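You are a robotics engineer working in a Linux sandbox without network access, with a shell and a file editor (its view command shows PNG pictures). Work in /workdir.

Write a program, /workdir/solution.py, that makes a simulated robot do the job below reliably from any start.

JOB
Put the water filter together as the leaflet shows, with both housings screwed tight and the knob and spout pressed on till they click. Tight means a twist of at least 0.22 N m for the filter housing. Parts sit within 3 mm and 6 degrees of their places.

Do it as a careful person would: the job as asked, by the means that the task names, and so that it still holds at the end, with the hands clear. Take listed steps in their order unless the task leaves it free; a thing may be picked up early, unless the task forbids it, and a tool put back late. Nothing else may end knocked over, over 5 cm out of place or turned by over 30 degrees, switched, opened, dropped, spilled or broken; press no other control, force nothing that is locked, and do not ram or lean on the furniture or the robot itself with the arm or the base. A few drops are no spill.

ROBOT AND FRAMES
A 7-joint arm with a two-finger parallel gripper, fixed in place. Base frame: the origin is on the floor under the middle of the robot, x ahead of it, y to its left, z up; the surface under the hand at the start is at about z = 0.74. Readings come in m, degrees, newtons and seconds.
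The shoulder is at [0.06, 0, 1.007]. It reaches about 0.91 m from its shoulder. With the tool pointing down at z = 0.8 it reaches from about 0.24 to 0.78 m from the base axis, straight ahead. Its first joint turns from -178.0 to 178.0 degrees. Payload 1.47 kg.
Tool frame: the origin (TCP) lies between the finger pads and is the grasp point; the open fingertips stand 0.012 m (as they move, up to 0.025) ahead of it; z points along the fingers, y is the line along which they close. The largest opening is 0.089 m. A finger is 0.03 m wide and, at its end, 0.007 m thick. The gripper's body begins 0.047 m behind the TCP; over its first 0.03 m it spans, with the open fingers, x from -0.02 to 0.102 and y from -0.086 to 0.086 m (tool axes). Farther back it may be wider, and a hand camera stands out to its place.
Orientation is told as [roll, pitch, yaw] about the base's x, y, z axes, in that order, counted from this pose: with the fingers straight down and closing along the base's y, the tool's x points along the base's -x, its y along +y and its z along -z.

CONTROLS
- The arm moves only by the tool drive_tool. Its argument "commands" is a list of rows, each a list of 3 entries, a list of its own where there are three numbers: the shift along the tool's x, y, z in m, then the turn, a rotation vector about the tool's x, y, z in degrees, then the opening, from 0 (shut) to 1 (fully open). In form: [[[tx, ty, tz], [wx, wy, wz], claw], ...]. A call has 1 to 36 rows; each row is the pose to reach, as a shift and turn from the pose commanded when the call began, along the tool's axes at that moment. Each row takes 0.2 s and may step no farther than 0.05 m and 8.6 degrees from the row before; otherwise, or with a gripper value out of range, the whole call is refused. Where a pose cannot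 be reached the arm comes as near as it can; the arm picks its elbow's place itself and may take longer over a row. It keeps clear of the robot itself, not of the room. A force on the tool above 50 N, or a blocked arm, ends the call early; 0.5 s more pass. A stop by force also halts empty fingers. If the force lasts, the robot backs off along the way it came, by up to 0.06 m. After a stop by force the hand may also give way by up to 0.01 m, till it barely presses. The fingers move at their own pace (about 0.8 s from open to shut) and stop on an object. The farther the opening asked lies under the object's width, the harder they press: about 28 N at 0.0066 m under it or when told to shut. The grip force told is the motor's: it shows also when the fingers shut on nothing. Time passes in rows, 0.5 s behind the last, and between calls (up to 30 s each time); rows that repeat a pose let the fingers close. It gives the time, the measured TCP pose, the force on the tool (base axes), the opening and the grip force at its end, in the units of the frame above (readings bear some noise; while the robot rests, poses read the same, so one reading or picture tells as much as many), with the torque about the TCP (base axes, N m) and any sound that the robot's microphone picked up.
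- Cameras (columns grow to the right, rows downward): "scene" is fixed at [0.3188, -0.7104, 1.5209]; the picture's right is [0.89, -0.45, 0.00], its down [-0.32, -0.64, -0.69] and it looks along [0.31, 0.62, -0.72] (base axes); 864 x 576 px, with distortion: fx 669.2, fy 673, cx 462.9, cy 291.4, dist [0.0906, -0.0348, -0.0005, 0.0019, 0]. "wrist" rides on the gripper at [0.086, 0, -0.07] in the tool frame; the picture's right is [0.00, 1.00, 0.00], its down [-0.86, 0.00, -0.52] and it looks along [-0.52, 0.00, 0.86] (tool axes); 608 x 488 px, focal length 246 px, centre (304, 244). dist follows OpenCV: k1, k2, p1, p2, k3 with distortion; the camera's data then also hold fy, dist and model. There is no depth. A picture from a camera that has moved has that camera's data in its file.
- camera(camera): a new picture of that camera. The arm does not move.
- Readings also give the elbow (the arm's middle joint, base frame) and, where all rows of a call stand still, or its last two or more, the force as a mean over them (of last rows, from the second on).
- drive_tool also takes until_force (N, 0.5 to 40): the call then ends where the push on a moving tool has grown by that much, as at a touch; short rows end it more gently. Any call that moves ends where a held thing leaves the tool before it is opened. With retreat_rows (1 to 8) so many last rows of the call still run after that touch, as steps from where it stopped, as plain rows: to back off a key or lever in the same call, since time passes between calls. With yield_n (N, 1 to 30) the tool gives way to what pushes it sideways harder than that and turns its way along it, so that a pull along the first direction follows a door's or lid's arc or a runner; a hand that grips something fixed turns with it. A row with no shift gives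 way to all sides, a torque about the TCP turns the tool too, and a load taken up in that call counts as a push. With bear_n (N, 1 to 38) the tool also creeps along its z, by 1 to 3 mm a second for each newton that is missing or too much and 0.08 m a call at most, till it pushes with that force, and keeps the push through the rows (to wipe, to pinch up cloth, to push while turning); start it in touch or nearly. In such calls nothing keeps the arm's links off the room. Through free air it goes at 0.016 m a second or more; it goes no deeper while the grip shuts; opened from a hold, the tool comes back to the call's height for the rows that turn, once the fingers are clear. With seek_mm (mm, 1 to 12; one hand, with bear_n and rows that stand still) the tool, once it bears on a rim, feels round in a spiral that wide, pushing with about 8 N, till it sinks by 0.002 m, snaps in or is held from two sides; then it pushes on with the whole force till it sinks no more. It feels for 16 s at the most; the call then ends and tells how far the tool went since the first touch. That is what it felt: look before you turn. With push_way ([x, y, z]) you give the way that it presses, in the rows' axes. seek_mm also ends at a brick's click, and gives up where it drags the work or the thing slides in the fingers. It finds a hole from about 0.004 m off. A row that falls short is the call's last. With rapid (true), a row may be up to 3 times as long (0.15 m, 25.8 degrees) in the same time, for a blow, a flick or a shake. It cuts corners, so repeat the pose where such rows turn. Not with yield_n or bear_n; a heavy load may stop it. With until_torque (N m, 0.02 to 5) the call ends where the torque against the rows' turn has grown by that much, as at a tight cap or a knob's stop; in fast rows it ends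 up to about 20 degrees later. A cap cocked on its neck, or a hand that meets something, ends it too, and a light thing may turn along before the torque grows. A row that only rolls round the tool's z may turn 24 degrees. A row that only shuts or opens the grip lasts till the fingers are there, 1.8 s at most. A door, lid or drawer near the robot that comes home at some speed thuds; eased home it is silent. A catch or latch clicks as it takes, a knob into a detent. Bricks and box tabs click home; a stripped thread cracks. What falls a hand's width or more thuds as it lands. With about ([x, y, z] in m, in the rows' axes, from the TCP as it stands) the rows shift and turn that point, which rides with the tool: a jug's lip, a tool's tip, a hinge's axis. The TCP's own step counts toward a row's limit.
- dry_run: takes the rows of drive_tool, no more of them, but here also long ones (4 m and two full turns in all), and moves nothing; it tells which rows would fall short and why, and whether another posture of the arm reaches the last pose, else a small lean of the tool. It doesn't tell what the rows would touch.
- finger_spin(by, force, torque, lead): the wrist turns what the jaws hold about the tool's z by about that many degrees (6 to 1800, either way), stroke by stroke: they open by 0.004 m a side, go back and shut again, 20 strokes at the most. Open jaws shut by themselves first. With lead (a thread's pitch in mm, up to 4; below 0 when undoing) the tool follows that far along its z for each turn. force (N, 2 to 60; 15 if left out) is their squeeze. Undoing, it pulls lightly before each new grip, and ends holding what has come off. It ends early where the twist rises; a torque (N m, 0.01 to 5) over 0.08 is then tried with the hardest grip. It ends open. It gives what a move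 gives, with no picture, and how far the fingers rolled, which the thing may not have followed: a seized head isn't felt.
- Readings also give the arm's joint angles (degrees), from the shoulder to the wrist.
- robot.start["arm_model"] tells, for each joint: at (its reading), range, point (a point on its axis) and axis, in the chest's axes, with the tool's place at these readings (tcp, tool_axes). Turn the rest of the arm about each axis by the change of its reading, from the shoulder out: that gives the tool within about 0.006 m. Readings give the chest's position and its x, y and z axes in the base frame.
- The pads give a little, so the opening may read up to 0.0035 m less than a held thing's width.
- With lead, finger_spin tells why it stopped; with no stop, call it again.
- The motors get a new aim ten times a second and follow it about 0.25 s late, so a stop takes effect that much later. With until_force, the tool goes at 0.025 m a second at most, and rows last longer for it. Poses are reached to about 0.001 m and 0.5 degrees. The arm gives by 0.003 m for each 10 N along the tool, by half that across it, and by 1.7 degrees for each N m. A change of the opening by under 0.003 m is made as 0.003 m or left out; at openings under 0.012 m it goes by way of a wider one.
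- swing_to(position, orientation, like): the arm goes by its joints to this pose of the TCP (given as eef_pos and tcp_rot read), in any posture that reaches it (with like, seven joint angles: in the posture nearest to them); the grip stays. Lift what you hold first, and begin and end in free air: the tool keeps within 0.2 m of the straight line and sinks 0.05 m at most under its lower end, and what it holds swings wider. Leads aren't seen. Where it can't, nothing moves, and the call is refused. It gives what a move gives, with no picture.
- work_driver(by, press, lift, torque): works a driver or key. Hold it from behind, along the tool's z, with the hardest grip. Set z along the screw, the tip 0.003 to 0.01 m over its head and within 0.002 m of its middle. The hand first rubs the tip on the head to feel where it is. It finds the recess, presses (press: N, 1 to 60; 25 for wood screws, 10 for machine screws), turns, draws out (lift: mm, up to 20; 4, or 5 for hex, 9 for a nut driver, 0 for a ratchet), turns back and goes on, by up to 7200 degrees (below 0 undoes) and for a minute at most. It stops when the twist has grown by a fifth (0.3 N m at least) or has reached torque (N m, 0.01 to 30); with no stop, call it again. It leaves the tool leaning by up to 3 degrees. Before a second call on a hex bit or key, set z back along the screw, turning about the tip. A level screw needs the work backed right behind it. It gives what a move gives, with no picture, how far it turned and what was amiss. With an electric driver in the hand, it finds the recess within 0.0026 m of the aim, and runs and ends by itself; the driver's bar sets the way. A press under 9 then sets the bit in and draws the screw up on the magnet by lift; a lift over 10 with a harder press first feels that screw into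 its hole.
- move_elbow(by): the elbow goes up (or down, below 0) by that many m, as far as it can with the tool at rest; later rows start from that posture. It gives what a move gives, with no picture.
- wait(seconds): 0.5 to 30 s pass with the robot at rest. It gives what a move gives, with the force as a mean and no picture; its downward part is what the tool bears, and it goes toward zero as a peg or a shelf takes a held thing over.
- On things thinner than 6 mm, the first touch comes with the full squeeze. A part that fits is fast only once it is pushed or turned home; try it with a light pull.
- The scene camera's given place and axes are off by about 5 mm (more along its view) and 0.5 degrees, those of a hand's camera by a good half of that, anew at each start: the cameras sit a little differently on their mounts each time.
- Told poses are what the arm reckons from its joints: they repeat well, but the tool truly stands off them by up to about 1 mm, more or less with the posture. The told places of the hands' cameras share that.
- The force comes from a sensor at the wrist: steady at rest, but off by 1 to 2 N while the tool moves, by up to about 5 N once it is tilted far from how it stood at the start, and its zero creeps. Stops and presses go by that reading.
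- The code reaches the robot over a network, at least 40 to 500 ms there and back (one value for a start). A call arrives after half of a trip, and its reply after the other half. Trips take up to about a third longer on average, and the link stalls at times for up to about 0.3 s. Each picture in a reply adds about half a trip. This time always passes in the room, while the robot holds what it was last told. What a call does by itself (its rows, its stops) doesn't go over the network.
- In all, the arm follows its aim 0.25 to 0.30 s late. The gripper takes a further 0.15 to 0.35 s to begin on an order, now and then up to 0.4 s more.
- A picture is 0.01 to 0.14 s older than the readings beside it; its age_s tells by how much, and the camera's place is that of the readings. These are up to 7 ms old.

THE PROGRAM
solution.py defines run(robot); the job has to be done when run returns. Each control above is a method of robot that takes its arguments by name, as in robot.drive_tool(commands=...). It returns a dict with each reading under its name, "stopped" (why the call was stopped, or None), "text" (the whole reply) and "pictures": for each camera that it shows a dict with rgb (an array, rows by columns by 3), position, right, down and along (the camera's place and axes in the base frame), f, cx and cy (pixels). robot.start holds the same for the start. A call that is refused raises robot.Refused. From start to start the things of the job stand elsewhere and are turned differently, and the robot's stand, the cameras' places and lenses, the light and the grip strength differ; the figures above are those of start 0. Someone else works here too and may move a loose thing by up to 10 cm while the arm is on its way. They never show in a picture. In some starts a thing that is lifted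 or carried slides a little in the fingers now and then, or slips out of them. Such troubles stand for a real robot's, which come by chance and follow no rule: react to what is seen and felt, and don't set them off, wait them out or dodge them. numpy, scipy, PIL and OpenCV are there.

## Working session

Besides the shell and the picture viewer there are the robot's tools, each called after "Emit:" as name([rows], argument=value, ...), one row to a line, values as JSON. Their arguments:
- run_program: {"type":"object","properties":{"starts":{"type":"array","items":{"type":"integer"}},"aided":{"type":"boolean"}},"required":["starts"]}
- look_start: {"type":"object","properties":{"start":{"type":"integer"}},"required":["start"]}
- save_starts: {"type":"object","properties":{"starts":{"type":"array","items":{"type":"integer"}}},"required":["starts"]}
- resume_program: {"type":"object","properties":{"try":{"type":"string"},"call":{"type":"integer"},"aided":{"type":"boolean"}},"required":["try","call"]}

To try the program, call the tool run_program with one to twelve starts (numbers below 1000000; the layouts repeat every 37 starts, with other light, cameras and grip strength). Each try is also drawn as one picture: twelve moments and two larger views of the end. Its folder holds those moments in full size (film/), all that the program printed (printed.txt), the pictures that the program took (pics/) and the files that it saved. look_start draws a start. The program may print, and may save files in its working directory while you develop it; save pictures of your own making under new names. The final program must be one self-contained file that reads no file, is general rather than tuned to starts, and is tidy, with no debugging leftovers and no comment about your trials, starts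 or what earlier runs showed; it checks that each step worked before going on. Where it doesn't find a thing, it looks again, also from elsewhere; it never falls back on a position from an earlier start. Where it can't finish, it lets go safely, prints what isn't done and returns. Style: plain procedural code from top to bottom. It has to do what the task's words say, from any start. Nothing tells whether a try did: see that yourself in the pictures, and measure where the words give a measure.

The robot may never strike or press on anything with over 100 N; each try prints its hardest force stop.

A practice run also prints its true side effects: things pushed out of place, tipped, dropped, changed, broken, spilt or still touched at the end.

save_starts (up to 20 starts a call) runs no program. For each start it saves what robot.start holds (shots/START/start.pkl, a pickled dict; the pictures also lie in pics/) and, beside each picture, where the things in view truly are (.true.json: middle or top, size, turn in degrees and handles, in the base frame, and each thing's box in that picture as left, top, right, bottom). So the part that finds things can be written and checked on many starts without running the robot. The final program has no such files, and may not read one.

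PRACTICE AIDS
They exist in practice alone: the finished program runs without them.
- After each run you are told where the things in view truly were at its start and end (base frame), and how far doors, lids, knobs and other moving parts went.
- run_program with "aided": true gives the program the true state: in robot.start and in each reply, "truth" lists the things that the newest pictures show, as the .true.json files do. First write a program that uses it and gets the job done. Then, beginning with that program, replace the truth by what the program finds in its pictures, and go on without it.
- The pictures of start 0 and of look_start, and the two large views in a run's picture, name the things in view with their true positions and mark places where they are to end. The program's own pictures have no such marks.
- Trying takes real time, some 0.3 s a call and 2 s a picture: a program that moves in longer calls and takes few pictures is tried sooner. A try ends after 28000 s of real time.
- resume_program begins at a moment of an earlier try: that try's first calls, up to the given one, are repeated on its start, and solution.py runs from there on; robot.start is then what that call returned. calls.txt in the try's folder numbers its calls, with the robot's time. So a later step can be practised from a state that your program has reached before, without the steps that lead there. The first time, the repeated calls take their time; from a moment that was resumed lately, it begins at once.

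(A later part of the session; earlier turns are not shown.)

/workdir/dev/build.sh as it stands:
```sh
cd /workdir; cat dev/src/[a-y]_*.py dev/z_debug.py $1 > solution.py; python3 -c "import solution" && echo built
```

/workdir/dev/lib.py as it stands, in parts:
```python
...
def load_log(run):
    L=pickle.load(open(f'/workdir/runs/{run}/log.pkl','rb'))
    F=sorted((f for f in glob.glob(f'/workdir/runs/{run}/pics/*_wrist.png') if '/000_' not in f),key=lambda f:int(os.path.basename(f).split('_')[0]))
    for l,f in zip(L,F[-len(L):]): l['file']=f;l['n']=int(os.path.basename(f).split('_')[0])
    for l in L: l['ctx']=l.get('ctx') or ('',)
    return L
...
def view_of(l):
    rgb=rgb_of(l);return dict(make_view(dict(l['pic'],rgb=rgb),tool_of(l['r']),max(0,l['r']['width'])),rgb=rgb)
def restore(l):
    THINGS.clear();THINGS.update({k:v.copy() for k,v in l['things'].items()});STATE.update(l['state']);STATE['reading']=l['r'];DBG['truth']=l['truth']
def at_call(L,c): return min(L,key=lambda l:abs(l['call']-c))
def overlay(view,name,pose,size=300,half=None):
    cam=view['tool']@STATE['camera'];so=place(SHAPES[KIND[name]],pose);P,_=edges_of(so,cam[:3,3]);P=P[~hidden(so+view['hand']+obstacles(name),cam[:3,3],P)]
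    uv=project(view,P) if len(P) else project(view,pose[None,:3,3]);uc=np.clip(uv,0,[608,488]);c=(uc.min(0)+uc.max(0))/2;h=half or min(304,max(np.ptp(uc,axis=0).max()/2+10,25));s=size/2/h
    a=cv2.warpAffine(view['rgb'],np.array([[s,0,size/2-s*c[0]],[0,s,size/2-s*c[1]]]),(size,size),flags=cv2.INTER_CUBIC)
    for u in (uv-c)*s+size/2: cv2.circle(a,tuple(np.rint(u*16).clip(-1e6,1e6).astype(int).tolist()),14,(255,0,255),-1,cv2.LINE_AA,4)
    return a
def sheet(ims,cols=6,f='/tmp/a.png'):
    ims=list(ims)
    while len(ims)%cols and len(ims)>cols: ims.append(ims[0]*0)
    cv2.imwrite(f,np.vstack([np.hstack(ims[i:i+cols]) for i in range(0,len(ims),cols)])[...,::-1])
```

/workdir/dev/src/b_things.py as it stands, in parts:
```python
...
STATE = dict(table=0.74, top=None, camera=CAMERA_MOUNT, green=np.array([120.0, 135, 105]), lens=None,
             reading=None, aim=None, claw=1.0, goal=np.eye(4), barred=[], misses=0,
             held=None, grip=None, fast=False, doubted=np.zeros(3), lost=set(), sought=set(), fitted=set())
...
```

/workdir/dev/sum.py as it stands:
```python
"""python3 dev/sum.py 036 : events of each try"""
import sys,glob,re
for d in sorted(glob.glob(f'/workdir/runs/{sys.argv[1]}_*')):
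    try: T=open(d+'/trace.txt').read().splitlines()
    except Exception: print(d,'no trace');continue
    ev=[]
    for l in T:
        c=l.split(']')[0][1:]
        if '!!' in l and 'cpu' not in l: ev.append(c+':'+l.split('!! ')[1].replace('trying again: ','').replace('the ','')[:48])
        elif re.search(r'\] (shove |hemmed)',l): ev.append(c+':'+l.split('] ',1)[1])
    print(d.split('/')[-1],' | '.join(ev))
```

```bash
cd /workdir; cat dev/src/h_*.py dev/src/i_*.py; cat dev/z_debug.py
```

```text
# ---------------------------------------------------------------- picking up and putting down

HOVER = 0.04


def spiral(radius, count):
    """Points spread evenly over a disc, from its middle outwards."""
    steps = np.arange(count)
    spokes = rotation(Z, 2.4 * steps + RANDOM.uniform(0, 2 * np.pi))[:, :2, 0]
    return spokes * radius * (steps[:, None] / (count - 1)) ** 0.55


def still_holding():
    return opening_now() > max(STATE["grip"][0] - 0.005, 0.003)


def pick(robot, name, plan):
    """Takes a part with the planned grip, after a last look at it, and lifts it."""
    kind, noted = KIND[name], THINGS[name]
    jaws(robot, plan["opening"])
    travel(robot, plan["joints"])
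    view = look(robot)
    pose, met = fit(name, [view], noted, (1, 1, 0.1, 0.1, 0.1, 0.5), windows=(5, 3, 2, 2))
    score, shown = agreement(name, [view], [evidence(name, view, 1)], pose)
    there = (met > 0.55 or met > 0.25 and score > 0.15) and gap_between(pose, noted, MIDDLE[kind])[0] < 3
    if shown > 0.3 and not there and norm(middle_of(name) - STATE["doubted"]) > 0.004:
        STATE["doubted"] = middle_of(name)
        raise Setback(f"the {name} is no longer where it was")
    tool = pose @ inv(noted) @ plan["tool"] if there and met > 0.4 else plan["tool"]
    STATE["misses"] += 1
    move(robot, tool @ shift(z=0.005 - STAND_OFF))
    if feel(robot, tool, 5, 0.005, dwell=2):
        move(robot, STATE["aim"] @ shift(z=-0.002), dwell=1)
        if norm(tool_now()[:3, 3] - tool[:3, 3]) > 0.005:
            raise Setback(f"the hand met something on its way to the {name}")
    elif kind == "ring":
        touched = feel(robot, tool @ shift(z=0.0055), 3, 0.0005, dwell=2)
        move(robot, STATE["aim"] @ shift(z=-0.0012 if touched else -0.003), dwell=1)
    in_hand = inv(tool_now()) @ tool @ inv(plan["grip"])
    STATE["grip"] = (plan["width"], plan["opening"])
    if abs(jaws(robot, 0) - plan["width"]) > 0.005:
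        raise Setback(f"the fingers missed the {name}")
    STATE["held"] = (name, shift(z=in_hand[2, 3] - inv(plan["grip"])[2, 3]) @ inv(plan["grip"]))
    STATE["fast"] = False
    del THINGS[name]
    if feel(robot, shift(z=0.04) @ STATE["aim"], 12, 0.005):
        raise Setback(f"the {name} is caught")
    STATE["misses"] = 0


def check_hold(robot):
    """Measures whether the held part has slid in the fingers, and notes how it sits there now."""
    name, in_hand = STATE["held"]
    view = look(robot, 0.5)
    if not still_holding():
        raise Setback(f"the {name} has left the fingers")
    tool = view["tool"]
    slack, margin = ((3, 1, 2, 4, 4, 3), 0) if KIND[name] == "ring" else ((4, 0.2, 4, 0.1, 0.1, 0.1), 0.08)
    best = fit(name, [view], tool @ in_hand, (0.3, 0.2, 0.3, 0.1, 0.1, 0.1), tool[:3, :3], windows=(2, 2))[1] + margin
    starts = [(0, 0), *0.006 * rotation(Z, np.arange(6) * np.pi / 3)[:, :2, 0]]
    if KIND[name].endswith(("cartridge", "housing")):
        starts += [-unit(tool[2, [X, Z]]) * sag for sag in np.arange(0.013, 0.05, 0.007)]
    for x, z in starts:
        pose, met = fit(name, [view], tool @ shift(x, 0, z) @ in_hand, slack, tool[:3, :3], windows=(4, 3, 2, 2))
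        score = met - 0.008 * min(gap_between(pose, tool @ in_hand)[0], 10)
        if score > max(best, 0.25):
            STATE["held"], best = (name, inv(tool) @ pose), score


def lower(robot, aim, tool):
    """Lowers the held part by feel, trying to each side where it rests on a rim; tells whether it went in.

    A hard touch would tip the spout in the fingers, so it is pushed only once its foot is in the hole.
    """
    kind, bottom = KIND[STATE["held"][0]], shift(z=-aim["sink"]) @ tool
    move(robot, shift(z=aim["rise"] - 0.004) @ tool, 0.005, dwell=1)
    for x, y in spiral(0.0036 if kind == "spout" else 0.0044, 30):
        height, goal = STATE["aim"][2, 3] - bottom[2, 3], shift(x, y, -0.007) @ bottom
        move(robot, shift(x, y, height) @ bottom)
        if height < 0.035 or not feel(robot, shift(x, y, 0.025) @ bottom, 4, 0.005):
            if kind == "spout":
                feel(robot, goal, 3, 0.0007, dwell=2)
            if kind != "spout" or tool_now()[2, 3] - bottom[2, 3] < 0.012:
                feel(robot, goal, 4 if kind == "ring" else 8.5, 0.0013, dwell=2)
        if tool_now()[2, 3] - bottom[2, 3] < aim["leeway"]:
            return True
        move(robot, shift(z=0.004) @ STATE["aim"], dwell=1)
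        rest(robot)
    move(robot, shift(z=aim["rise"]) @ tool, 0.01)
    return False


def let_go(robot, opening, back=STAND_OFF):
    """Opens the fingers and draws the hand back."""
    if STATE["held"]:
        name, in_hand = STATE["held"]
        THINGS[name], STATE["held"] = tool_now() @ in_hand, None
    jaws(robot, opening)
    move(robot, STATE["aim"] @ shift(z=-back), 0.01)


def put_down(robot, aims):
    """Carries the held part to the first of the aims that its grip allows, and leaves it there."""
    name = STATE["held"][0]
    check_hold(robot)
    for _ in range(6):
        aim, pose, joints = plan_place(aims)
        travel(robot, joints)
        check_hold(robot)
        tool = pose @ inv(STATE["held"][1])
        if max(gap_between(shift(z=aim["rise"]) @ tool, tool_now())) < 4:
            if lower(robot, aim, tool):
                return let_go(robot, 0.016 if KIND[name] == "ring" else STATE["grip"][1])
            print(f"the {name} does not go in, and is taken anew")
            aims = aims[1:]
    raise Setback(f"the {name} does not stay put in the fingers")


def hover(robot, name, paths, opening, costs=0.0):
    """Goes to just behind the start of the handiest of some paths of the tool at a part, and gives that path."""
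    jaws(robot, opening)
    room = clearance(hand_balls(opening), paths, obstacles(name, "base")).min(1)
    costs = np.where(room > 0.002, costs + awkwardness(paths).mean(1) + ramp(-room, -0.015, 0), np.inf)
    for path in paths[np.argsort(costs)[:np.isfinite(costs).sum()]]:
        joints = posture_for([path[0] @ shift(z=-HOVER), *path[::4], path[-1]], obstacles())
        if joints is not None and find_route(joints):
            travel(robot, joints)
            rest(robot)
            return path
    raise Setback(f"no way to the {name}")


def press(robot, name, tools, point):
    """Presses on a point of a part with the shut fingertips, towards its foot, harder and harder till it clicks."""
    tool = hover(robot, name, tools[:, None], 0)[0]
    move(robot, shift(z=0.008) @ tool, 0.01, dwell=1)
    idle = rest(robot)
    if not feel(robot, shift(z=-0.008) @ tool, 3, 0.001, dwell=2):
        raise Setback(f"the fingertips missed the {name}")
    way = unit(point - THINGS[name][:3, 3])
    for force in (8, 12, 16, 20, 24, 28, 32, 36, 40, 43, 46, 47):
        if not STATE["fast"]:
            push(robot, force * way, point, idle)
    for force in (10, 2):
        push(robot, force * way, point, idle)
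    move(robot, shift(z=HOVER) @ tool, 0.005)


def shove(robot, name):
    """Pushes a part that cannot be gripped towards free room."""
    STATE["misses"] = 0
    paths, costs = plan_shoves(name)
    path = hover(robot, name, paths, 0, costs)
    if feel(robot, path[0], 5, 0.004, dwell=2):
        raise Setback(f"the hand met something beside the {name}")
    if feel(robot, path[-1], 8, 0.004):
        move(robot, shift(*0.05 * (path[0] - path[-1])[:3, 3]) @ STATE["aim"])
    feel(robot, STATE["aim"] @ shift(z=-HOVER), 10, 0.005)


def note_fall():
    """Notes that the held part has slipped out: it counts as lost, and as lying right below the hand."""
    name, in_hand = STATE["held"]
    points = carry(tool_now() @ in_hand, BALLS[KIND[name]][:, :3])
    fall = (points[:, 2] - BALLS[KIND[name]][:, 3] - support(name, points)).min()
    THINGS[name], STATE["held"] = shift(z=-fall) @ tool_now() @ in_hand, None
    STATE["lost"].add(name)


def withdraw(robot):
    """After a setback: lets go of what is not safely held, and takes the hand into free air."""
    rest(robot)
    if STATE["held"] and not still_holding():
        note_fall()
    if not STATE["held"] and STATE["claw"] == 0:
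        jaws(robot, opening_now() + 0.008)
    tool, spheres, solids = tool_now(), load(), obstacles()
    if clearance(spheres, tool, solids) < 0.02 or not find_route(easy_posture(joints_now())):
        inward = 0.03 * unit(SHOULDER - tool[:3, 3])
        ways = [shift(z=0.05) @ tool, tool @ shift(z=-0.05), shift(z=0.035) @ tool @ shift(z=-0.035),
                shift(*inward + 0.03 * UP) @ tool]
        room = [sum(clearance(spheres, tool + (way - tool) * share, solids) for share in (0.2, 0.5, 1))
                - (spare_reach(way) < 0) for way in ways]
        feel(robot, ways[np.argmax(room)], 15, 0.005)


# ---------------------------------------------------------------- the job

STEPS = [("outer ring", "ring", OUTER_BOSS, 0), ("inner ring", "ring", INNER_BOSS, 0),
         ("white cartridge", "white cartridge", OUTER_BOSS, 14.5),
         ("black cartridge", "black cartridge", INNER_BOSS, 14.5),
         ("outer housing", "housing", OUTER_BOSS, 3.5), ("inner housing", "housing", INNER_BOSS, 3.5),
         ("knob", "knob", STEM, 0), ("spout", "spout", SPOUT_HOLE, -15.5)]
TIGHT = 0.3
CROWN = np.array([0.026, 0, 0.1555])
ACROSS_CROWN = shift(*CROWN) @ turn(Z, [0, 180]) @ frame(TOOL_DOWN)

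# Per part: the height over its seat for which the grip is planned, how far it may sink from there,
# the height over that from which it is lowered, and how much too high it may come to rest.
APPROACH = dict(ring=(0.042, 0.0145, 0.015, 0.02), cartridge=(0.0, 0.0, 0.045, 0.012),
                housing=(0.009, 0.0, 0.125, 0.025), knob=(0.002, 0.0, 0.035, 0.007), spout=(0.002, 0.0, 0.04, 0.007))

# How far a part may be off its seat (aside and above in mm, lean in degrees): once put on, and in the end.
PUT_ON = dict(ring=(13, 15, 35), cartridge=(2.5, 2.5, 4), housing=(5, 14, 6), knob=(3, 7, 10), spout=(12, 7, 9))
HOME = (2.8, 2.8, 5)


def is_at(name, seat, limits):
    """Whether a part is within these limits of its seat."""
    middle = MIDDLE[KIND[name]] * UP
    offset = (carry(THINGS[name], middle) - carry(seat, middle)) / MM
    lean = angle_between(THINGS[name][:3, 2], UP)
    return norm(offset[:2]) < limits[0] and -4 < offset[2] < limits[1] and lean < limits[2]


def seat_aim(name, seat):
    """The aim that brings a part to its seat, turned in any way that keeps it clear of the others."""
    kind = KIND[name]
    above, sink, rise, leeway = APPROACH[kind.split()[-1]]
    yaws = np.arange(-180, 180, 15)
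    poses = shift(z=above) @ seat @ turn(Z, yaws)
    costs = np.zeros(len(yaws))
    if kind == "spout":
        room = clearance(BALLS[kind], poses, obstacles(name, "base"))
        costs = np.where(room > 0.008, 0.3 * np.abs(yaws) / 180, np.inf)
    return dict(poses=poses, costs=costs, rise=rise, sink=sink, leeway=leeway)


def from_above(point, ahead):
    """Upright tool poses, turned in all ways, that have point that far ahead of the TCP."""
    return shift(*point) @ turn(Z, np.arange(0, 360, 15)) @ frame(TOOL_DOWN) @ shift(z=-ahead)


def bring(robot, name, seat):
    """Takes a part one step nearer to its seat: onto it, to where it can be gripped better, or into the clear."""
    aims = [seat_aim(name, seat)] + spare_aims(name, carry(THINGS["base"], (-0.2, 0, 0)))
    if STATE["held"]:
        put_down(robot, aims)
    elif STATE["misses"] > 1:
        shove(robot, name)
    elif not set_aside(robot, pinned(name)):
        plan = first_plan(name, aims)
        if plan:
            pick(robot, name, plan)
            put_down(robot, aims)
        elif not set_aside(robot, in_the_way(name, aims)):
            shove(robot, name)


def set_aside(robot, names):
    """Moves the first of some parts that can be gripped to a free spot; tells whether there was one."""
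    for name in names:
        inspect(robot, name)
        aims = spare_aims(name, middle_of(name))
        plan = None if pinned(name) else first_plan(name, aims)
        if plan:
            pick(robot, name, plan)
            put_down(robot, aims)
            return True
    return False


def ease_down(robot, name, seat):
    """Presses a ring that hangs askew on its boss down with the fingertips, one on each side."""
    yaws = heading(THINGS[name][:3, 2]) + np.array([90, -90, 70, -70, 110, -110]) + RANDOM.uniform(-10, 10)
    tools = shift(*seat[:3, 3]) @ turn(Z, yaws) @ frame(TOOL_DOWN) @ shift(z=-fingertip(0.05) - 0.002)
    tool = hover(robot, name, tools[:, None], 0.05)[0]
    for opening in (0.043, 0.049):
        move(robot, shift(z=0.024) @ tool, 0.01)
        jaws(robot, opening)
        feel(robot, tool, 6, 0.002, dwell=2)
    move(robot, shift(z=HOVER) @ tool, 0.01)


def screw(robot, name, seat):
    """Turns a housing by its top till the twist rises; one that got tight too early is loosened instead.

    A housing that is down but not tight may have dropped past its thread: it is lifted and set on again.
    """
    top = np.r_[seat[:2, 3], THINGS[name][2, 3] + 0.1355]
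    tool = hover(robot, name, from_above(top, 0.0075)[:, None], 0.05)[0]
    if feel(robot, tool, 5, 0.004, dwell=2):
        raise Setback(f"the hand met something over the {name}")
    if STATE["fast"]:
        note(robot.finger_spin(by=-540, force=40, lead=-3))
        STATE["fast"] = False
    else:
        if is_at(name, seat, HOME):
            jaws(robot, 0)
            feel(robot, shift(z=0.012) @ tool, 8, 0.001)
            feel(robot, tool, 4, 0.0005, dwell=2)
        for _ in range(3):
            if not STATE["fast"]:
                reply = note(robot.finger_spin(by=540, force=15, torque=TIGHT, lead=3))
                STATE["fast"] = "torque asked for" in (reply["stopped"] or "")
    rest(robot)
    let_go(robot, 0.05, HOVER)


def spout_yaw(seat):
    """By how many degrees the hook has to turn back to the front, without passing the housings."""
    return (heading(THINGS["spout"][:3, 0]) - heading(seat[:3, 0]) + 76) % 360 - 76


def turn_spout(robot, name, seat):
    """Turns the spout by its hook till it points to the front."""
    poses = seat @ turn(Z, np.linspace(spout_yaw(seat), 0, int(abs(spout_yaw(seat)) / 5) + 3))
    path = hover(robot, name, poses @ ACROSS_CROWN[:, None] @ shift(z=-0.009), 0.036)
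    if feel(robot, path[0], 5, 0.004, dwell=2) or not 0.004 < jaws(robot, 0) < 0.014:
        raise Setback("the fingers missed the spout's hook")
    for part in batches(path[1:], 30):
        drive(robot, np.concatenate([part, part[-1:], part[-1:]]))
    THINGS[name] = seat
    let_go(robot, 0.03, HOVER)


def advance(robot, name, seat):
    """Looks at a part and does the next thing that it needs; tells whether it was already home and fast."""
    kind = KIND[name].split()[-1]
    inspect(robot, name, seat @ turn(Z, np.arange(0, 360, 15 if kind == "spout" else 360)))
    home = is_at(name, seat, HOME)
    if not is_at(name, seat, PUT_ON[kind]):
        if kind not in ("cartridge", "housing") or not set_aside(robot, hemmed_in(name)):
            bring(robot, name, seat)
    elif kind == "ring" and not home:
        ease_down(robot, name, seat)
    elif kind == "housing" and not (home and STATE["fast"]):
        screw(robot, name, seat)
    elif kind == "knob" and not STATE["fast"]:
        THINGS[name], top = seat, carry(seat, (0, 0, 0.023))
        press(robot, name, from_above(top, fingertip(0)), top)
    elif kind == "spout" and abs(spout_yaw(seat)) > 3:
        turn_spout(robot, name, seat)
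    elif kind == "spout" and not STATE["fast"]:
        THINGS[name] = seat
        press(robot, name, seat @ ACROSS_CROWN @ shift(z=-fingertip(0)), carry(seat, CROWN))
    else:
        return home
    return False


def remoteness(name, seat):
    """How far a part is from a seat; one that sits on the other boss, or has not been seen, is farthest."""
    if name not in THINGS:
        return np.inf
    apart = [norm((middle_of(name) - pose[:3, 3])[:2])
             for pose in (seat, seat_pose(OUTER_BOSS, 0), seat_pose(INNER_BOSS, 0))]
    return apart[0] + (min(apart) < 0.02 < apart[0])


def do_step(robot, kind, seat):
    """Brings a part of this kind to its seat and makes it fast; tells whether that worked."""
    names = [name for name in KIND if KIND[name] == kind and name not in STATE["fitted"]]
    STATE.update(fast=False, barred=[], misses=0)
    patience = 18
    while patience > 0:
        name = min(names, key=lambda name: remoteness(name, seat))
        held = STATE["held"] and STATE["held"][0]
        try:
            if held in names:
                bring(robot, held, seat)
            elif held:
                put_down(robot, spare_aims(held, tool_now()[:3, 3]))
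            elif advance(robot, name, seat):
                THINGS[name] = seat
                STATE["fitted"].add(name)
                return True
        except (Setback, robot.Refused) as setback:
            recover(robot, setback)
        patience -= 6 if name in STATE["sought"] & set(missing()) else 1
    return False


def recover(robot, setback):
    """Reports a setback and takes the hand out of it; the place that led to it is avoided for a while."""
    print("trying again:", setback)
    STATE["barred"] = STATE["barred"][-2:] + [STATE["goal"]]
    for _ in range(2):
        try:
            return withdraw(robot)
        except (Setback, robot.Refused) as further:
            print("while drawing back:", further)


def get_bearings(robot):
    """Surveys the table, from other places where that fails; tells whether it worked."""
    for azimuths, outward in SWEEPS * 2:
        try:
            survey(robot, azimuths, outward)
            return True
        except (Setback, robot.Refused) as setback:
            recover(robot, setback)
    return False


def stand_clear(robot):
    """Puts down what the hand may still hold, if need be right below it, and takes the hand up high."""
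    for attempt in range(4):
        try:
            if STATE["held"] and attempt < 2:
                put_down(robot, spare_aims(STATE["held"][0], tool_now()[:3, 3]))
            if STATE["held"]:
                feel(robot, shift(z=STATE["table"] - tool_now()[2, 3]) @ STATE["aim"], 4, 0.005)
                let_go(robot, STATE["grip"][1])
            if overview(robot, [heading(tool_now()[:3, 3]) * (1 - attempt / 3)], 0.5):
                return
        except (Setback, robot.Refused) as setback:
            recover(robot, setback)


def run(robot):
    note(robot.start)
    STATE["aim"] = tool_now()
    steps = list(STEPS)
    if get_bearings(robot):
        while steps and do_step(robot, steps[0][1], seat_pose(*steps[0][2:])):
            steps.pop(0)
    stand_clear(robot)
    print("not done: " + ", ".join(step[0] for step in steps) if steps else "the filter is put together")




# ======================================================= DEBUG (not part of the final program)
import pickle,time,types,traceback,functools
np.set_printoptions(precision=4,suppress=True,linewidth=220)
LOG=[];DBG=dict(calls=0,truth=None,cache={})
def snapshot(): return dict(things={k:v.copy() for k,v in THINGS.items()},state={k:(set(v) if isinstance(v,set) else v) for k,v in STATE.items() if k!='reading'})
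TR=[];_print=print
def say(*a): TR.append(f"[{DBG['calls']}] "+' '.join(map(str,a))+'\n');'OFFLINE' in globals() and _print(*a)
def print(*a,**k): _print(*a,**k);'OFFLINE' in globals() or say('!!',*a)
def spy(robot):
    ns=types.SimpleNamespace(start=robot.start,Refused=robot.Refused)
    def wrapf(n):
        def f(**kw):
            try: r=getattr(robot,n)(**kw)
            except robot.Refused as e: say('    REFUSED',n,str(e)[:60],np.round(STATE['reading']['joint angles']),np.round(kw.get('like',0)));raise
            DBG['calls']+=1
            if n=='camera':
                DBG['truth']=r.get('truth')
                LOG.append(dict(pic={k:v for k,v in r['pictures'][kw['camera']].items() if k!='rgb'},truth=r.get('truth'),r={k:v for k,v in STATE['reading'].items() if k not in('pictures','text')},call=DBG['calls'],ctx=DBG.get('ctx'),**snapshot()))
            else:
                ex={k:v for k,v in r.items() if k in('heard','fingers rolled','the tool went since the first touch') or k.startswith('out of')}
                if (r['stopped'] or ex): say(f"    {n} {(r['stopped'] or '')[:70].replace('the force on the tool changed by as much as','dF')} {str(ex)[:150] if ex else ''} z={r['eef_pos'][2]} F={r['force']} w={r['width']}")
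            return r
        return f
    for n in('swing_to','drive_tool','wait','camera','finger_spin','dry_run'): setattr(ns,n,wrapf(n))
    return ns
CENTRE=dict(spout=(0.0213,0,0.0785),housing=(0,0,0.067),knob=(0,0,0.011))
def true_error(name,pose):
    k=KIND[name].split()[0];T=DBG['truth'] or []
    m=carry(pose,CENTRE.get(k,MIDDLE[KIND[name]]))
    c=[(np.array(t['centre'])-m,t) for t in T if k in t['name']]
    if not c: return ''
    d,t=min(c,key=lambda x:norm(x[0]));return f"err {np.round(-d*1e3,1)} true tilt {t['tilt']} yaw {t['yaw']}"
def describe(name,pose): return f"{name} at {carry(pose,MIDDLE[KIND[name]])} tilt {angle_between(pose[:3,2],UP):.1f} {true_error(name,pose)}"
def off_seat(name, seat):
    offset = (carry(THINGS[name], MIDDLE[KIND[name]] * UP) - carry(seat, MIDDLE[KIND[name]] * UP)) / MM
    return norm(offset[:2]), offset[2], angle_between(THINGS[name][:3, 2], seat[:3, 2])
def dump(): pickle.dump(LOG,open('log.pkl','wb'))
def trace(fn,after=None,before=None,ctx=False):
    g=globals()[fn]
    def f(*a,**k):
        t0=time.process_time();old=DBG.get('ctx')
        if ctx: DBG['ctx']=(fn,)+tuple(x for x in a if isinstance(x,str))
        b=before(*a,**k) if before else None
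        try: r=g(*a,**k)
        finally: DBG['ctx']=old
        if after: after(r,b,time.process_time()-t0,*a,**k)
        return r
    globals()[fn]=f
def tinfo(T): return f"tilt {angle_between(T[:3,2],-UP):.0f} yz {T[2,1]:.2f} xz {T[2,0]:.2f} spare {spare_reach(T):.3f}"
def instrument():
    def a_fit(r,b,t,*a,**k): DBG['met']=r[1];DBG.setdefault('fits',[]).append(r)
    trace('fit',a_fit)
    trace('survey',lambda r,b,t,*a:say(f'survey {t:.0f}s missing',missing(),'base',THINGS['base'][:3,3],round(heading(THINGS['base'][:3,0]),1)),ctx=True)
    trace('inspect',lambda r,b,t,robot,n,*a:say(f'inspect {t:.0f}s',describe(n,THINGS[n])),ctx=True)
    trace('find_missing',None,lambda robot,n:n in missing() and say('find_missing',n,missing()),ctx=True)
    def a_track(r,b,t,*a):
        for n,p in b.items():
            if n in STATE['lost']: say('  track: lost',n)
            elif norm(middle_of(n)-p)>0.008: say('  track: moved',np.round(norm(middle_of(n)-p)*1e3),describe(n,THINGS[n]))
    trace('keep_track',a_track,lambda *a:{n:middle_of(n) for n in THINGS if n not in STATE['lost']})
    trace('plan_pick',lambda r,b,t,n,aim,*a:say(f"plan {n} seat={aim['leeway']<9} {t:.0f}s",r and f"cost {r['cost']:.2f} w {r['width']:.3f}/{r['opening']:.3f} lean {angle_between(r['grip'][:3,2],-UP):.0f} tcp {r['grip'][:3,3]*1e3} "+tinfo(r['tool'])))
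    trace('pick',lambda r,b,t,robot,n,p:say(f"picked met {DBG['met']:.2f} w {opening_now()} dz {(STATE['held'][1]@p['grip'])[2,3]*1e3:.1f}"),ctx=True)
    def a_hold(r,b,t,robot):
        n,h=STATE['held'];m=DBG['fits'][0][1];P=max(DBG['fits'][1:],key=lambda f:f[1])[0];sc=[1e3,1e3,1e3,57.3,57.3,57.3]
        say(f"hold met {m:.2f}/{max(f[1] for f in DBG['fits']):.2f} w {opening_now()} d",np.round(difference(inv(tool_now())@P,b,np.zeros(3))*sc,1),'TAKEN '+str(np.round(difference(h,b,np.zeros(3))*sc,1)) if h is not b and KIND[n]!='ring' else '',true_error(n,tool_now()@h))
    trace('check_hold',a_hold,lambda robot:(DBG.pop('fits',0),STATE['held'][1])[1],ctx=True)
    trace('plan_place',lambda r,b,t,aims:say(f"place seat={r[0]['leeway']<9} {t:.0f}s",tinfo(r[1]@inv(STATE['held'][1]))))
    trace('lower',lambda r,b,t,robot,aim,tool:say('lowered',r,np.round((tool_now()[:3,3]-tool[:3,3])*1e3+[0,0,aim['sink']*1e3],1),'F',STATE['reading']['force']))
    trace('push',lambda r,b,t,robot,force,*a:DBG.setdefault('push',[]).append((round(norm(force)),np.round(r.get('mean force',r['force'])).tolist())))
    trace('press',lambda r,b,t,*a:say('press',STATE['fast'],DBG.pop('push',[])[-4:]))
    trace('is_at',lambda r,b,t,n,seat,lim:off_seat(n,seat)[0]<30 and lim is HOME and say('  is_at',r,np.round(off_seat(n,seat),1),round(wrap(heading(THINGS[n][:3,0])-heading(seat[:3,0])),1) if n=='spout' else ''))
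    def b_swing(robot,q,*a):
        if STATE['held'] and not a: say('  corrective swing',np.round(np.degrees(joints_now()-q)))
    trace('swing',None,b_swing)
    trace('shove',lambda r,b,t,*a:say('shoved'),lambda robot,n:say('shove',n))
    trace('hemmed_in',lambda r,b,t,*a:r and say('hemmed',r,f'{t:.0f}s'))
    trace('do_step',lambda r,b,t,robot,k,*a:say('=====',k,r,f"t={STATE['reading']['time_s']:.0f}"))
if 'OFFLINE' not in globals():
    instrument();_run=run
    def run(robot):
        try: _run(spy(robot))
        except Exception: traceback.print_exc(file=__import__('sys').stdout)
        finally:
            dump();print('cpu',round(time.process_time()),'pics',len(LOG));open('trace.txt','w').write(''.join(TR))
```

```bash
cd /workdir; python3 dev/sum.py 042 | cut -c1-260; cat dev/tr.sh; cat dev/lib.py; cat dev/mk.py
```

```text
042_start50 188:stopped in row 9: held thing left tool; commande | 224:stopped in row 7: held thing left tool; commande | 630:filter is put together
042_start53 67:stopped in row 4: held thing left tool; commande | 100:fingers missed first ring | 348:stopped in row 9: held thing left tool; commande | 442:fingers missed knob | 610:filter is put together
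042_start56 106:fingers missed second ring | 334:hand met something on its way to second housing | 585:filter is put together
042_start57 162:hemmed ['spout'] 3s | 411:fingers missed knob | 586:filter is put together
042_start59 326:second housing is no longer where it was | 570:filter is put together
042_start60 105:first ring is no longer where it was | 193:hemmed ['knob'] 4s | 620:spout does not go in, and is taken anew | 786:spout does not go in, and is taken anew | 953:spout does not go in, and is taken anew | 1059:it found no way there; nothing moved 
042_start61 453:stopped in row 7: held thing left tool; commande | 614:spout could not be measured | 774:spout could not be measured | 934:spout could not be measured | 939:not done: spout
042_start62 494:filter is put together
042_start63 525:filter is put together
042_start64 483:filter is put together
042_start69 286:stopped in row 6: held thing left tool; commande | 545:filter is put together
# usage: tr.sh run from to
awk -F'[][]' -v a=${2:-0} -v b=${3:-99999} '$2>=a && $2<=b' /workdir/runs/$1/trace.txt | cut -c1-${4:-165} | sed 's/  */ /g; s/drive_tool stopped in row/row/; s/: dF was ask[e]* / /' | uniq -f1
import sys,glob,os
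OFFLINE=True
for _f in sorted(glob.glob('/workdir/dev/src/[a-y]_*.py'))+['/workdir/dev/z_debug.py']: exec(compile(open(_f).read(),_f,'exec'))
def tool_of(r): return frame(Rotation.from_euler('xyz',r['tcp_rot'],degrees=True).as_matrix()@TOOL_DOWN,r['eef_pos'])
def load_log(run):
    L=pickle.load(open(f'/workdir/runs/{run}/log.pkl','rb'))
    F=sorted((f for f in glob.glob(f'/workdir/runs/{run}/pics/*_wrist.png') if '/000_' not in f),key=lambda f:int(os.path.basename(f).split('_')[0]))
    for l,f in zip(L,F[-len(L):]): l['file']=f;l['n']=int(os.path.basename(f).split('_')[0])
    for l in L: l['ctx']=l.get('ctx') or ('',)
    return L
def rgb_of(l): return cv2.imread(l['file'])[...,::-1].copy()
def view_of(l):
    rgb=rgb_of(l);return dict(make_view(dict(l['pic'],rgb=rgb),tool_of(l['r']),max(0,l['r']['width'])),rgb=rgb)
def restore(l):
    THINGS.clear();THINGS.update({k:v.copy() for k,v in l['things'].items()});STATE.update(l['state']);STATE['reading']=l['r'];DBG['truth']=l['truth']
def at_call(L,c): return min(L,key=lambda l:abs(l['call']-c))
def overlay(view,name,pose,size=300,half=None):
    cam=view['tool']@STATE['camera'];so=place(SHAPES[KIND[name]],pose);P,_=edges_of(so,cam[:3,3]);P=P[~hidden(so+view['hand']+obstacles(name),cam[:3,3],P)]
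    uv=project(view,P) if len(P) else project(view,pose[None,:3,3]);uc=np.clip(uv,0,[608,488]);c=(uc.min(0)+uc.max(0))/2;h=half or min(304,max(np.ptp(uc,axis=0).max()/2+10,25));s=size/2/h
    a=cv2.warpAffine(view['rgb'],np.array([[s,0,size/2-s*c[0]],[0,s,size/2-s*c[1]]]),(size,size),flags=cv2.INTER_CUBIC)
    for u in (uv-c)*s+size/2: cv2.circle(a,tuple(np.rint(u*16).clip(-1e6,1e6).astype(int).tolist()),14,(255,0,255),-1,cv2.LINE_AA,4)
    return a
def sheet(ims,cols=6,f='/tmp/a.png'):
    ims=list(ims)
    while len(ims)%cols and len(ims)>cols: ims.append(ims[0]*0)
    cv2.imwrite(f,np.vstack([np.hstack(ims[i:i+cols]) for i in range(0,len(ims),cols)])[...,::-1])
"""python3 dev/mk.py RUN CALL body.py : solution.py that restores the state of a camera call and runs test(robot)"""
import sys,pickle,base64,os
run,call,body=sys.argv[1],int(sys.argv[2]),sys.argv[3]
L=pickle.load(open(f'/workdir/runs/{run}/log.pkl','rb'));l=min(L,key=lambda l:abs(l['call']-call));print('resume at call',l['call'],l['ctx'])
blob=base64.b64encode(pickle.dumps(dict(things=l['things'],state=l['state'],r=l['r'],call=l['call']))).decode()
open('/tmp/extra.py','w').write(open(body).read()+f'''
def _run(robot):
    import base64
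    l=pickle.loads(base64.b64decode("{blob}"));THINGS.update(l['things']);STATE.update({{k:v for k,v in l['state'].items() if k in STATE}})
    STATE['fast']=STATE['fast'] is True;STATE['reading']=l['r'];DBG['calls']=l['call'];rest(robot)
    try: test(robot)
    finally: _print(''.join(TR))
''')
os.system('bash /workdir/dev/build.sh /tmp/extra.py')
```

```bash
cd /workdir; grep -n "knob" runs/042_start53/trace.txt | cut -c1-220 | head -40; grep -n -B12 -A8 "missed the knob" runs/042_start53/trace.txt | cut -c1-240
```

```text
42:[193] plan knob seat=False 0s cost 1.30 w 0.030/0.046 lean 0 tcp [ 0.      0.     30.8797] tilt 0 yz -0.00 xz -0.00 spare 0.048
57:[235] plan knob seat=False 0s cost 1.30 w 0.030/0.046 lean 0 tcp [ 0.      0.     30.8797] tilt 0 yz -0.00 xz -0.00 spare 0.048
71:[275] plan knob seat=False 0s cost 1.30 w 0.030/0.046 lean 0 tcp [ 0.      0.     30.8797] tilt 0 yz -0.00 xz -0.00 spare 0.048
89:[333] plan knob seat=False 0s cost 1.30 w 0.030/0.046 lean 0 tcp [ 0.      0.     30.8797] tilt 0 yz -0.00 xz -0.00 spare 0.048
100:[369] plan knob seat=False 0s cost 1.30 w 0.030/0.046 lean 0 tcp [ 0.      0.     30.8797] tilt 0 yz 0.00 xz 0.00 spare 0.048
122:[435] inspect 1s knob at [ 0.7324 -0.0499  0.7501] tilt 0.0 err [-0.6  0.1  0.1] true tilt 0 yaw -98.0
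123:[435] plan knob seat=True 0s cost 0.84 w 0.030/0.046 lean 0 tcp [ 0.      0.     33.1297] tilt 0 yz -0.00 xz -0.00 spare 0.049
124:[442] !! trying again: the fingers missed the knob
125:[465] inspect 2s knob at [ 0.7911 -0.0674  0.7501] tilt 0.0 err [-0.9 -0.4  0.1] true tilt 0 yaw -102.0
126:[465] plan knob seat=True 0s cost 1.15 w 0.030/0.046 lean 10 tcp [ 3.0614  0.     32.8619] tilt 10 yz 0.00 xz 0.17 spare 0.033
133:[493] inspect 1s knob at [ 0.5719 -0.0099  0.7781] tilt 0.0 err [-0.1  0.1 -1.9] true tilt 0 yaw -107.0
138:[520] inspect 1s knob at [ 0.5716 -0.0103  0.7781] tilt 0.0 err [-0.4 -0.3  0.1] true tilt 0 yaw -107.0
140:[520] ===== knob True t=1149
112-[395] lowered True [-0.2 -1.  -2. ] F [0.2, -0.2, 0.9]
113-[408] inspect 2s first housing at [0.5896 0.1039 0.8429] tilt 0.2 err [-0.6 -0.1 -1.5] true tilt 0 yaw 60.0
114-[408]   is_at False [0.1 7.9 0.2] 
115-[414]   is_at False [0.1 7.9 0.2] 
116-[415]     finger_spin  {'fingers rolled': 540.0} z=0.9188 F=[0.0, -0.6, 0.7] w=0.0472
117-[416]     finger_spin  {'fingers rolled': 540.0} z=0.9139 F=[0.0, -0.6, 0.5] w=0.0472
118-[417]     finger_spin the twist at the wrist rose to the torque asked for {'fingers rolled': 2.0} z=0.9139 F=[-0.1, -0.6, 0.6] w=0.0472
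119-[427] inspect 1s first housing at [0.5898 0.1039 0.834 ] tilt 0.3 err [-0.4 -0.1 -1.4] true tilt 0 yaw 58.0
120-[427]   is_at True [ 0.2 -1.   0.2] 
121-[427] ===== housing True t=984
122-[435] inspect 1s knob at [ 0.7324 -0.0499  0.7501] tilt 0.0 err [-0.6  0.1  0.1] true tilt 0 yaw -98.0
123-[435] plan knob seat=True 0s cost 0.84 w 0.030/0.046 lean 0 tcp [ 0.      0.     33.1297] tilt 0 yz -0.00 xz -0.00 spare 0.049
124:[442] !! trying again: the fingers missed the knob
125-[465] inspect 2s knob at [ 0.7911 -0.0674  0.7501] tilt 0.0 err [-0.9 -0.4  0.1] true tilt 0 yaw -102.0
126-[465] plan knob seat=True 0s cost 1.15 w 0.030/0.046 lean 10 tcp [ 3.0614  0.     32.8619] tilt 10 yz 0.00 xz 0.17 spare 0.033
127-[474] picked met 0.56 w 0.0301 dz -1.6
128-[476] hold met 0.66/0.66 w 0.0301 d [ 0.3 -0.   0.6 -0.  -0.  -0. ]  err [-1.4 -0.2 -0.7] true tilt 0 yaw -102.0
129-[476] place seat=True 0s tilt 10 yz 0.00 xz 0.17 spare 0.254
130-[479] hold met 0.65/0.66 w 0.0301 d [-0.8 -0.   1.8  0.  -0.   0. ]  err [-1.1  0.2  0. ] true tilt 0 yaw -107.0
131-[482]     drive_tool stopped in row 30: dF was ask  z=0.801 F=[-0.3, -0.5, 1.0] w=0.0301
132-[482] lowered True [-0.2  0.4 -0.5] F [-0.3, -0.5, 1.0]
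```

```bash
cd /workdir; bash dev/tr.sh 042_start60 470 1100 200 | grep -v "row [0-9]* " | head -90
```

```text
[477] inspect 3s spout at [0.3978 0.3172 0.75 ] tilt 93.6 err [-0.6 -1.4 -1.3] true tilt 94 yaw -151.0
[477] plan spout seat=True 1s cost 2.07 w 0.028/0.044 lean 60 tcp [ 0. 19.8549 45.0709] tilt 34 yz 0.00 xz -0.55 spare 0.288
[489] picked met 0.47 w 0.028 dz 0.2
[491] hold met 0.50/0.64 w 0.028 d [-3.4 0.3 4.4 0. 0. 0. ] TAKEN [-3.4 0.3 4.4 0. 0. 0. ] err [ 3.7 -1.7 -3. ] true tilt 94 yaw -151.0
[491] place seat=True 1s tilt 60 yz -0.00 xz 0.87 spare 0.141
[496] hold met 0.43/0.53 w 0.028 d [-3.4 0.1 -1.8 0. -0. 0. ] err [ 1.2 2.5 -2.9] true tilt 1 yaw -78.0
[620] lowered False [-0.4 0. 40. ] F [-0.5, 0.8, -1.5]
[620] !! the spout does not go in, and is taken anew
[620] place seat=False 1s tilt 34 yz -0.00 xz -0.55 spare 0.325
[622] corrective swing [-12. 0. 12. -0. -4. 0. 2.]
[624] corrective swing [-18. -1. 18. -0. -3. 3. 2.]
[627] hold met 0.51/0.60 w 0.028 d [ 6.1 0.2 -1.4 -0. 0. -0. ] err [ 3.9 -0.7 -0.8] true tilt 96 yaw -131.0
[632] lowered True [-0.6 0.2 -1.9] F [-0.8, 0.6, -0.9]
[644] inspect 3s spout at [0.2735 0.3803 0.75 ] tilt 93.6 err [-0.8 -1.4 -1.3] true tilt 94 yaw -127.0
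[644] plan spout seat=True 1s cost 2.08 w 0.028/0.044 lean 60 tcp [ 0. 19.8549 45.0709] tilt 34 yz 0.00 xz -0.55 spare 0.325
[655] picked met 0.38 w 0.028 dz 0.2
[657] hold met 0.51/0.56 w 0.028 d [-5.5 0. 1. 0. -0. 0. ] err [-2.3 -1.7 -1.9] true tilt 94 yaw -125.0
[657] place seat=True 1s tilt 60 yz -0.00 xz 0.87 spare 0.139
[658] corrective swing [ 10. 0. -10. 0. 4. -0. -3.]
[663] hold met 0.53/0.54 w 0.028 d [-5.5 0.2 1.2 0. -0. 0. ] err [0.9 1.1 4.6] true tilt 1 yaw -78.0
[786] lowered False [-0.3 0. 39.2] F [-0.9, 0.3, -1.3]
[786] !! the spout does not go in, and is taken anew
[786] place seat=False 1s tilt 34 yz 0.00 xz -0.55 spare 0.322
[788] corrective swing [-10. 0. 10. 0. -4. -1. 2.]
[790] corrective swing [-13. -0. 13. -0. -2. 2. 1.]
[793] hold met 0.39/0.58 w 0.028 d [-3.6 0.2 5.2 -0. 0. -0. ] TAKEN [-3.6 0.2 5.2 -0. 0. -0. ] err [ 3.4 -0.7 -2.4] true tilt 96 yaw -129.0
[793] place seat=False 0s tilt 34 yz 0.00 xz -0.55 spare 0.326
[796] hold met 0.58/0.58 w 0.028 d [ 0. 0.1 0. -0. 0. -0. ] err [ 3.4 -0.3 -2.3] true tilt 96 yaw -129.0
[801] lowered True [-0.2 0.7 -3.2] F [-0.7, -0.3, -0.8]
[812] inspect 2s spout at [0.2744 0.3809 0.7488] tilt 91.1 err [-0.9 -0.9 -2.1] true tilt 94 yaw -127.0
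[812] plan spout seat=True 1s cost 2.35 w 0.009/0.025 lean 90 tcp [ 0. 17.7568 72.2 ] tilt 5 yz 0.09 xz -0.02 spare 0.283
[822] picked met 0.48 w 0.0088 dz 0.4
[824] hold met 0.38/0.42 w 0.0088 d [-1.8 0.1 -0.2 -0. -0. 0. ] err [ 0.3 -1.7 -2.1] true tilt 94 yaw -125.0
[824] place seat=True 0s tilt 90 yz -0.00 xz 1.00 spare 0.059
[825] corrective swing [ 8. -1. -10. -0. 4. 2. -2.]
[830] hold met 0.48/0.48 w 0.0088 d [ 1.9 0.2 -4.2 -0. -0. 0. ] err [-1.1 0.7 -1.6] true tilt 3 yaw -58.0
[953] lowered False [-0.6 0.2 40.2] F [-1.2, 0.2, -0.9]
[953] !! the spout does not go in, and is taken anew
[953] place seat=False 0s tilt 4 yz 0.00 xz -0.06 spare 0.285
[955] corrective swing [ 20. -7. -24. -1. 15. 3. -11.]
[957] corrective swing [ 12. -6. -13. 1. 11. -3. -8.]
[960] hold met 0.26/0.42 w 0.0088 d [-1.5 0. 2.3 0. 0. -0. ] TAKEN [-1.5 0. 2.3 0. 0. -0. ] err [ 2. -1.2 -5. ] true tilt 97 yaw -153.0
[965] lowered True [ 0.1 -0.1 -3.4] F [-0.8, 0.1, -1.3]
[975] inspect 2s spout at [0.2791 0.3808 0.7522] tilt 94.5 err [-0. -1.1 1.2] true tilt 94 yaw -105.0
[975] plan spout seat=True 1s cost 2.09 w 0.028/0.044 lean 70 tcp [ 0. 16.661 50.0641] tilt 25 yz 0.07 xz -0.41 spare 0.343
[985] picked met 0.45 w 0.028 dz 0.6
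[987] hold met 0.39/0.50 w 0.028 d [ 0.8 0. 1.4 -0. -0. -0. ] TAKEN [ 0.8 0. 1.4 -0. -0. -0. ] err [ 1.3 -2.5 -0.6] true tilt 94 yaw -106.0
[987] place seat=True 0s tilt 70 yz -0.00 xz 0.94 spare 0.137
[989] corrective swing [ 10. -1. -12. -0. 4. 4. -2.]
[993] hold met 0.46/0.50 w 0.028 d [-0.9 -0.1 -0.1 -0. 0. -0. ] err [ 1.7 -0.3 0.3] true tilt 1 yaw -73.0
[998] lowered True [0.9 0. 0.4] F [-1.7, -0.3, 0.6]
[1010] inspect 3s spout at [0.4864 0.4805 0.8302] tilt 0.6 err [-0.5 -1. -1.7] true tilt 0 yaw -74.0
[1010] is_at True [0.9 1.1 0.6] -28.7
[1029] inspect 3s spout at [0.4936 0.469 0.8302] tilt 0.4 err [-0.5 -1.6 -1.6] true tilt 0 yaw -45.0
[1029] is_at True [0.1 1.1 0.4] 0.2
[1044] drive_tool {'heard': 'snap'} z=0.9294 F=[-1.6, -0.7, 28.3] w=0.0
[1047] press True [(28, [-5.0, -4.0, 27.0]), (32, [-2.0, -1.0, 28.0]), (10, [-2.0, -1.0, 14.0]), (2, [-1.0, 1.0, 3.0])]
[1056] inspect 3s spout at [0.4936 0.4689 0.8302] tilt 0.9 err [-0.6 -1.6 -0.6] true tilt 0 yaw -45.0
[1056] is_at True [0.7 1.4 1. ] 1.7
[1056] ===== spout True t=1816
[1058] REFUSED swing_to it found no way there; nothing moved [ -4. -27. 19. 123. -77. -57. 78.] [ -49. -44. 43. 113. -127. -82. 128.]
[1059] REFUSED swing_to it found no way there; nothing moved [ -25. -35. 30. 118. -102. -68. 103.] [ -49. -44. 43. 113. -127. -82. 128.]
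[1059] REFUSED swing_to it found no way there; nothing moved [ -25. -35. 30. 118. -102. -68. 103.] [ -37. -40. 36. 115. -115. -75. 115.]
[1059] REFUSED swing_to it found no way there; nothing moved [ -25. -35. 30. 118. -102. -68. 103.] [ -31. -37. 33. 117. -109. -72. 109.]
[1059] !! trying again: it found no way there; nothing moved
[1063] !! the filter is put together
[1063] !! cpu 113 pics 110
```

```bash
cd /workdir; cat /tmp/t75.py; cat /tmp/t61.py; ls runs/042_start60; cat runs/042_start60/printed.txt | tail -20
```

```text
exec(open('/workdir/dev/lib.py').read())
D=pickle.load(open('/tmp/holds.pkl','rb'))
def err(l,n,h):
    t=[t for t in l['truth'] if n in t['name']]
    if not t: return None
    T=tool_of(l['r']);return (carry(h,CENTRE[n])-carry(inv(T),t[0]['centre']))*1e3
def evaluate(kind,verbose=False):
    E=[]
    for run,seq in D:
        if len(seq)<2 or seq[0]['state']['held'][0]!=kind: continue
        h0=h=seq[0]['state']['held'][1];row=[]
        for l in seq:
            restore(l);STATE['held']=(kind,h);rgb=rgb_of(l)
            globals()['look']=lambda robot,scale=1.0:make_view(dict(l['pic'],rgb=rgb),tool_now(),opening_now(),scale)
            check_hold(None);h=STATE['held'][1]
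        e0,e1=err(l,kind,h0),err(l,kind,h)
        if e0 is None: continue
        T=tool_now()[:3,:3];E.append((norm((T@e0)[:2]),norm((T@e1)[:2])))
        if verbose and (norm(e0)>2.7 or norm(e0-e1)>2): _print(run[2:],round(l['r']['width'],3),e0.round(1),e1.round(1))
    E=np.array(E);_print(kind,len(E),'level err nominal',np.percentile(E[:,0],[50,80,90,100]).round(1),'measured',np.percentile(E[:,1],[50,80,90,100]).round(1))
if __name__=='__main__': evaluate('spout',1);evaluate('knob',1)
import glob,re,collections
R=collections.defaultdict(list)
for d in sorted(glob.glob('runs/0[23]*')):
    try: T=open(d+'/trace.txt').read().splitlines()
    except: continue
    if d[5:8]<'026': continue
    n=0;name=None;seat=False;info=''
    for l in T:
        m=re.search(r'\] plan (.*?) seat',l)
        if m: name=m.group(1).split()[-1]
        m=re.search(r'\] place seat=(\w+) \d+s (.*)',l)
        if m: seat=m.group(1)=='True';info=m.group(2)
        if '] hold' in l: n=0;err=l.split('err')[-1]
        if 'stopped in row' in l: n+=1
        if '] lowered' in l and seat:
            R[name].append((d[5:],n,l.split('lowered ')[1].split('F')[0] if 'True' in l else 'FAIL',info,err))
for k,v in R.items():
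    print(k,len(v),sorted(x[1] for x in v))
for x in R['spout']: print(*x)
calls.txt
film
film.png
log.pkl
pics
printed.txt
solution.py
trace.txt
trying again: the first ring is no longer where it was
the spout does not go in, and is taken anew
the spout does not go in, and is taken anew
the spout does not go in, and is taken anew
trying again: it found no way there; nothing moved
the filter is put together
cpu 113 pics 110
```

```bash
cd /workdir; for r in "497 620" "664 786" "831 953" "993 998"; do set -- $r; awk -F'[][]' -v a=$1 -v b=$2 '$2>=a && $2<=b' runs/042_start60/trace.txt | grep -o "z=[0-9.]* F=\[[^]]*\]" | tr '\n' ' ' | sed 's/z=0\.//g; s/F=//g'; echo; echo; done
```

```text
8157 [-0.4, 0.8, -0.3] 8155 [-0.6, 1.1, -0.4] 8155 [-0.3, 0.4, -0.2] 8158 [-0.3, 0.7, 0.3] 8154 [-0.3, 0.4, -0.4] 8158 [-0.4, 0.5, 0.3] 8158 [-0.2, 0.6, -0.1] 8155 [-0.3, 0.5, -0.3] 8157 [-0.2, 0.7, 0.2] 8153 [-0.7, 0.7, -0.5] 8154 [-0.4, 0.5, -0.1] 8158 [-0.7, 0.6, 0.1] 8154 [-0.5, 0.3, 0.1] 8154 [-0.6, 0.3, 0.0] 8155 [-0.5, 0.4, -0.2] 8154 [-0.7, 0.8, 0.2] 8156 [-0.7, 0.5, 0.3] 8155 [-0.7, 0.6, 0.0] 8156 [-0.9, 0.1, 0.6] 8155 [-0.6, 0.6, 0.1] 8152 [-0.2, 0.4, -0.1] 8158 [-0.3, 0.8, 0.0] 8155 [-0.3, 0.6, -0.1] 8153 [-0.4, 0.9, 0.0] 8155 [-0.7, 0.6, -0.1] 8153 [-0.2, 0.6, -0.1] 8154 [-0.5, 0.7, 0.1] 8154 [-0.1, 0.7, -0.4] 815 [-0.6, 0.6, -0.2] 8151 [-0.7, 0.7, -0.2] 8156 [-0.4, 0.4, -0.3] 

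817 [-0.5, 0.5, -0.2] 817 [-0.4, 0.4, -0.1] 817 [-0.6, 0.7, -0.1] 817 [-0.6, 0.7, -0.4] 8168 [-0.6, 0.5, -0.4] 8169 [-0.5, 0.6, -0.6] 8168 [-0.6, 0.9, -0.4] 8169 [-0.2, 0.7, -0.5] 8168 [-0.7, 0.8, -0.7] 8169 [-0.3, 0.5, -0.5] 8168 [-0.4, 0.6, -0.7] 817 [-0.7, 0.4, -0.4] 8169 [-0.2, 0.6, -0.9] 8167 [-0.4, 0.3, -0.6] 8168 [-0.5, 0.3, -0.2] 8168 [-0.3, 0.2, -0.6] 8167 [-0.5, 0.2, -0.5] 8167 [-0.9, 0.1, -0.3] 8167 [-0.5, 0.2, -0.3] 8169 [-0.2, 0.5, -0.3] 8166 [-0.6, 0.1, -0.3] 8162 [-0.8, 0.1, -0.3] 8169 [-0.8, 0.2, -0.5] 8166 [-0.6, 0.6, -0.1] 8166 [-0.3, 0.1, -0.1] 8169 [-0.5, 0.5, -0.2] 8166 [-0.9, 0.6, -0.3] 8168 [-1.1, 0.1, -0.2] 8165 [-0.9, 0.6, -0.3] 8164 [-1.0, 0.2, -0.5] 

8385 [-0.9, 0.2, -0.4] 8385 [-1.0, 0.4, 0.3] 8386 [-0.6, 0.3, -0.2] 8384 [-0.4, 0.3, -0.4] 8387 [-0.3, 0.5, -0.1] 8385 [-1.1, 0.8, -0.2] 8386 [-0.2, 0.2, 0.0] 8387 [-1.0, 0.2, -0.2] 8385 [-0.6, 0.3, -0.1] 8388 [-0.5, 0.5, 0.0] 8388 [-0.7, 0.7, -0.2] 8387 [-1.0, 0.4, -0.2] 8387 [-0.8, 0.3, -0.1] 8383 [-0.7, 0.4, -0.1] 8386 [-0.6, 0.5, 0.0] 8388 [-0.7, 0.2, 0.2] 8385 [-0.8, 0.6, 0.1] 8384 [-0.3, 0.4, -0.2] 8388 [-0.7, 0.4, 0.0] 8386 [-1.0, 0.1, 0.1] 8385 [-0.8, 0.4, 0.0] 8384 [-0.9, 0.2, 0.2] 8384 [-0.9, 0.5, 0.0] 8385 [-1.0, 0.2, 0.0] 8385 [-0.9, -0.1, -0.1] 8384 [-0.8, 0.0, -0.1] 8387 [-0.6, 0.4, -0.5] 8385 [-0.7, 0.5, 0.3] 8384 [-0.7, 0.1, 0.2] 8384 [-0.8, 0.7, 0.3] 

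8052 [-0.2, 0.8, -1.7] 8032 [-1.7, -0.3, 0.6] 
```

```bash
cd /workdir; cat > /tmp/t80.py <<'E'
exec(open('/workdir/dev/lib.py').read())
L=load_log('042_start60');ims=[]
for c in (496,663,830,993):
    l=at_call(L,c);restore(l);v=view_of(l);n,h=STATE['held']
    ims.append(cv2.resize(v['rgb'],(400,320)))
for c in (496,663,830,993):
    l=at_call(L,c);restore(l);v=view_of(l);n,h=STATE['held']
    ims.append(overlay(v,n,v['tool']@h,400)[40:360])
sheet(ims,4)
E
python3 /tmp/t80.py
```

```text
(no output)
```

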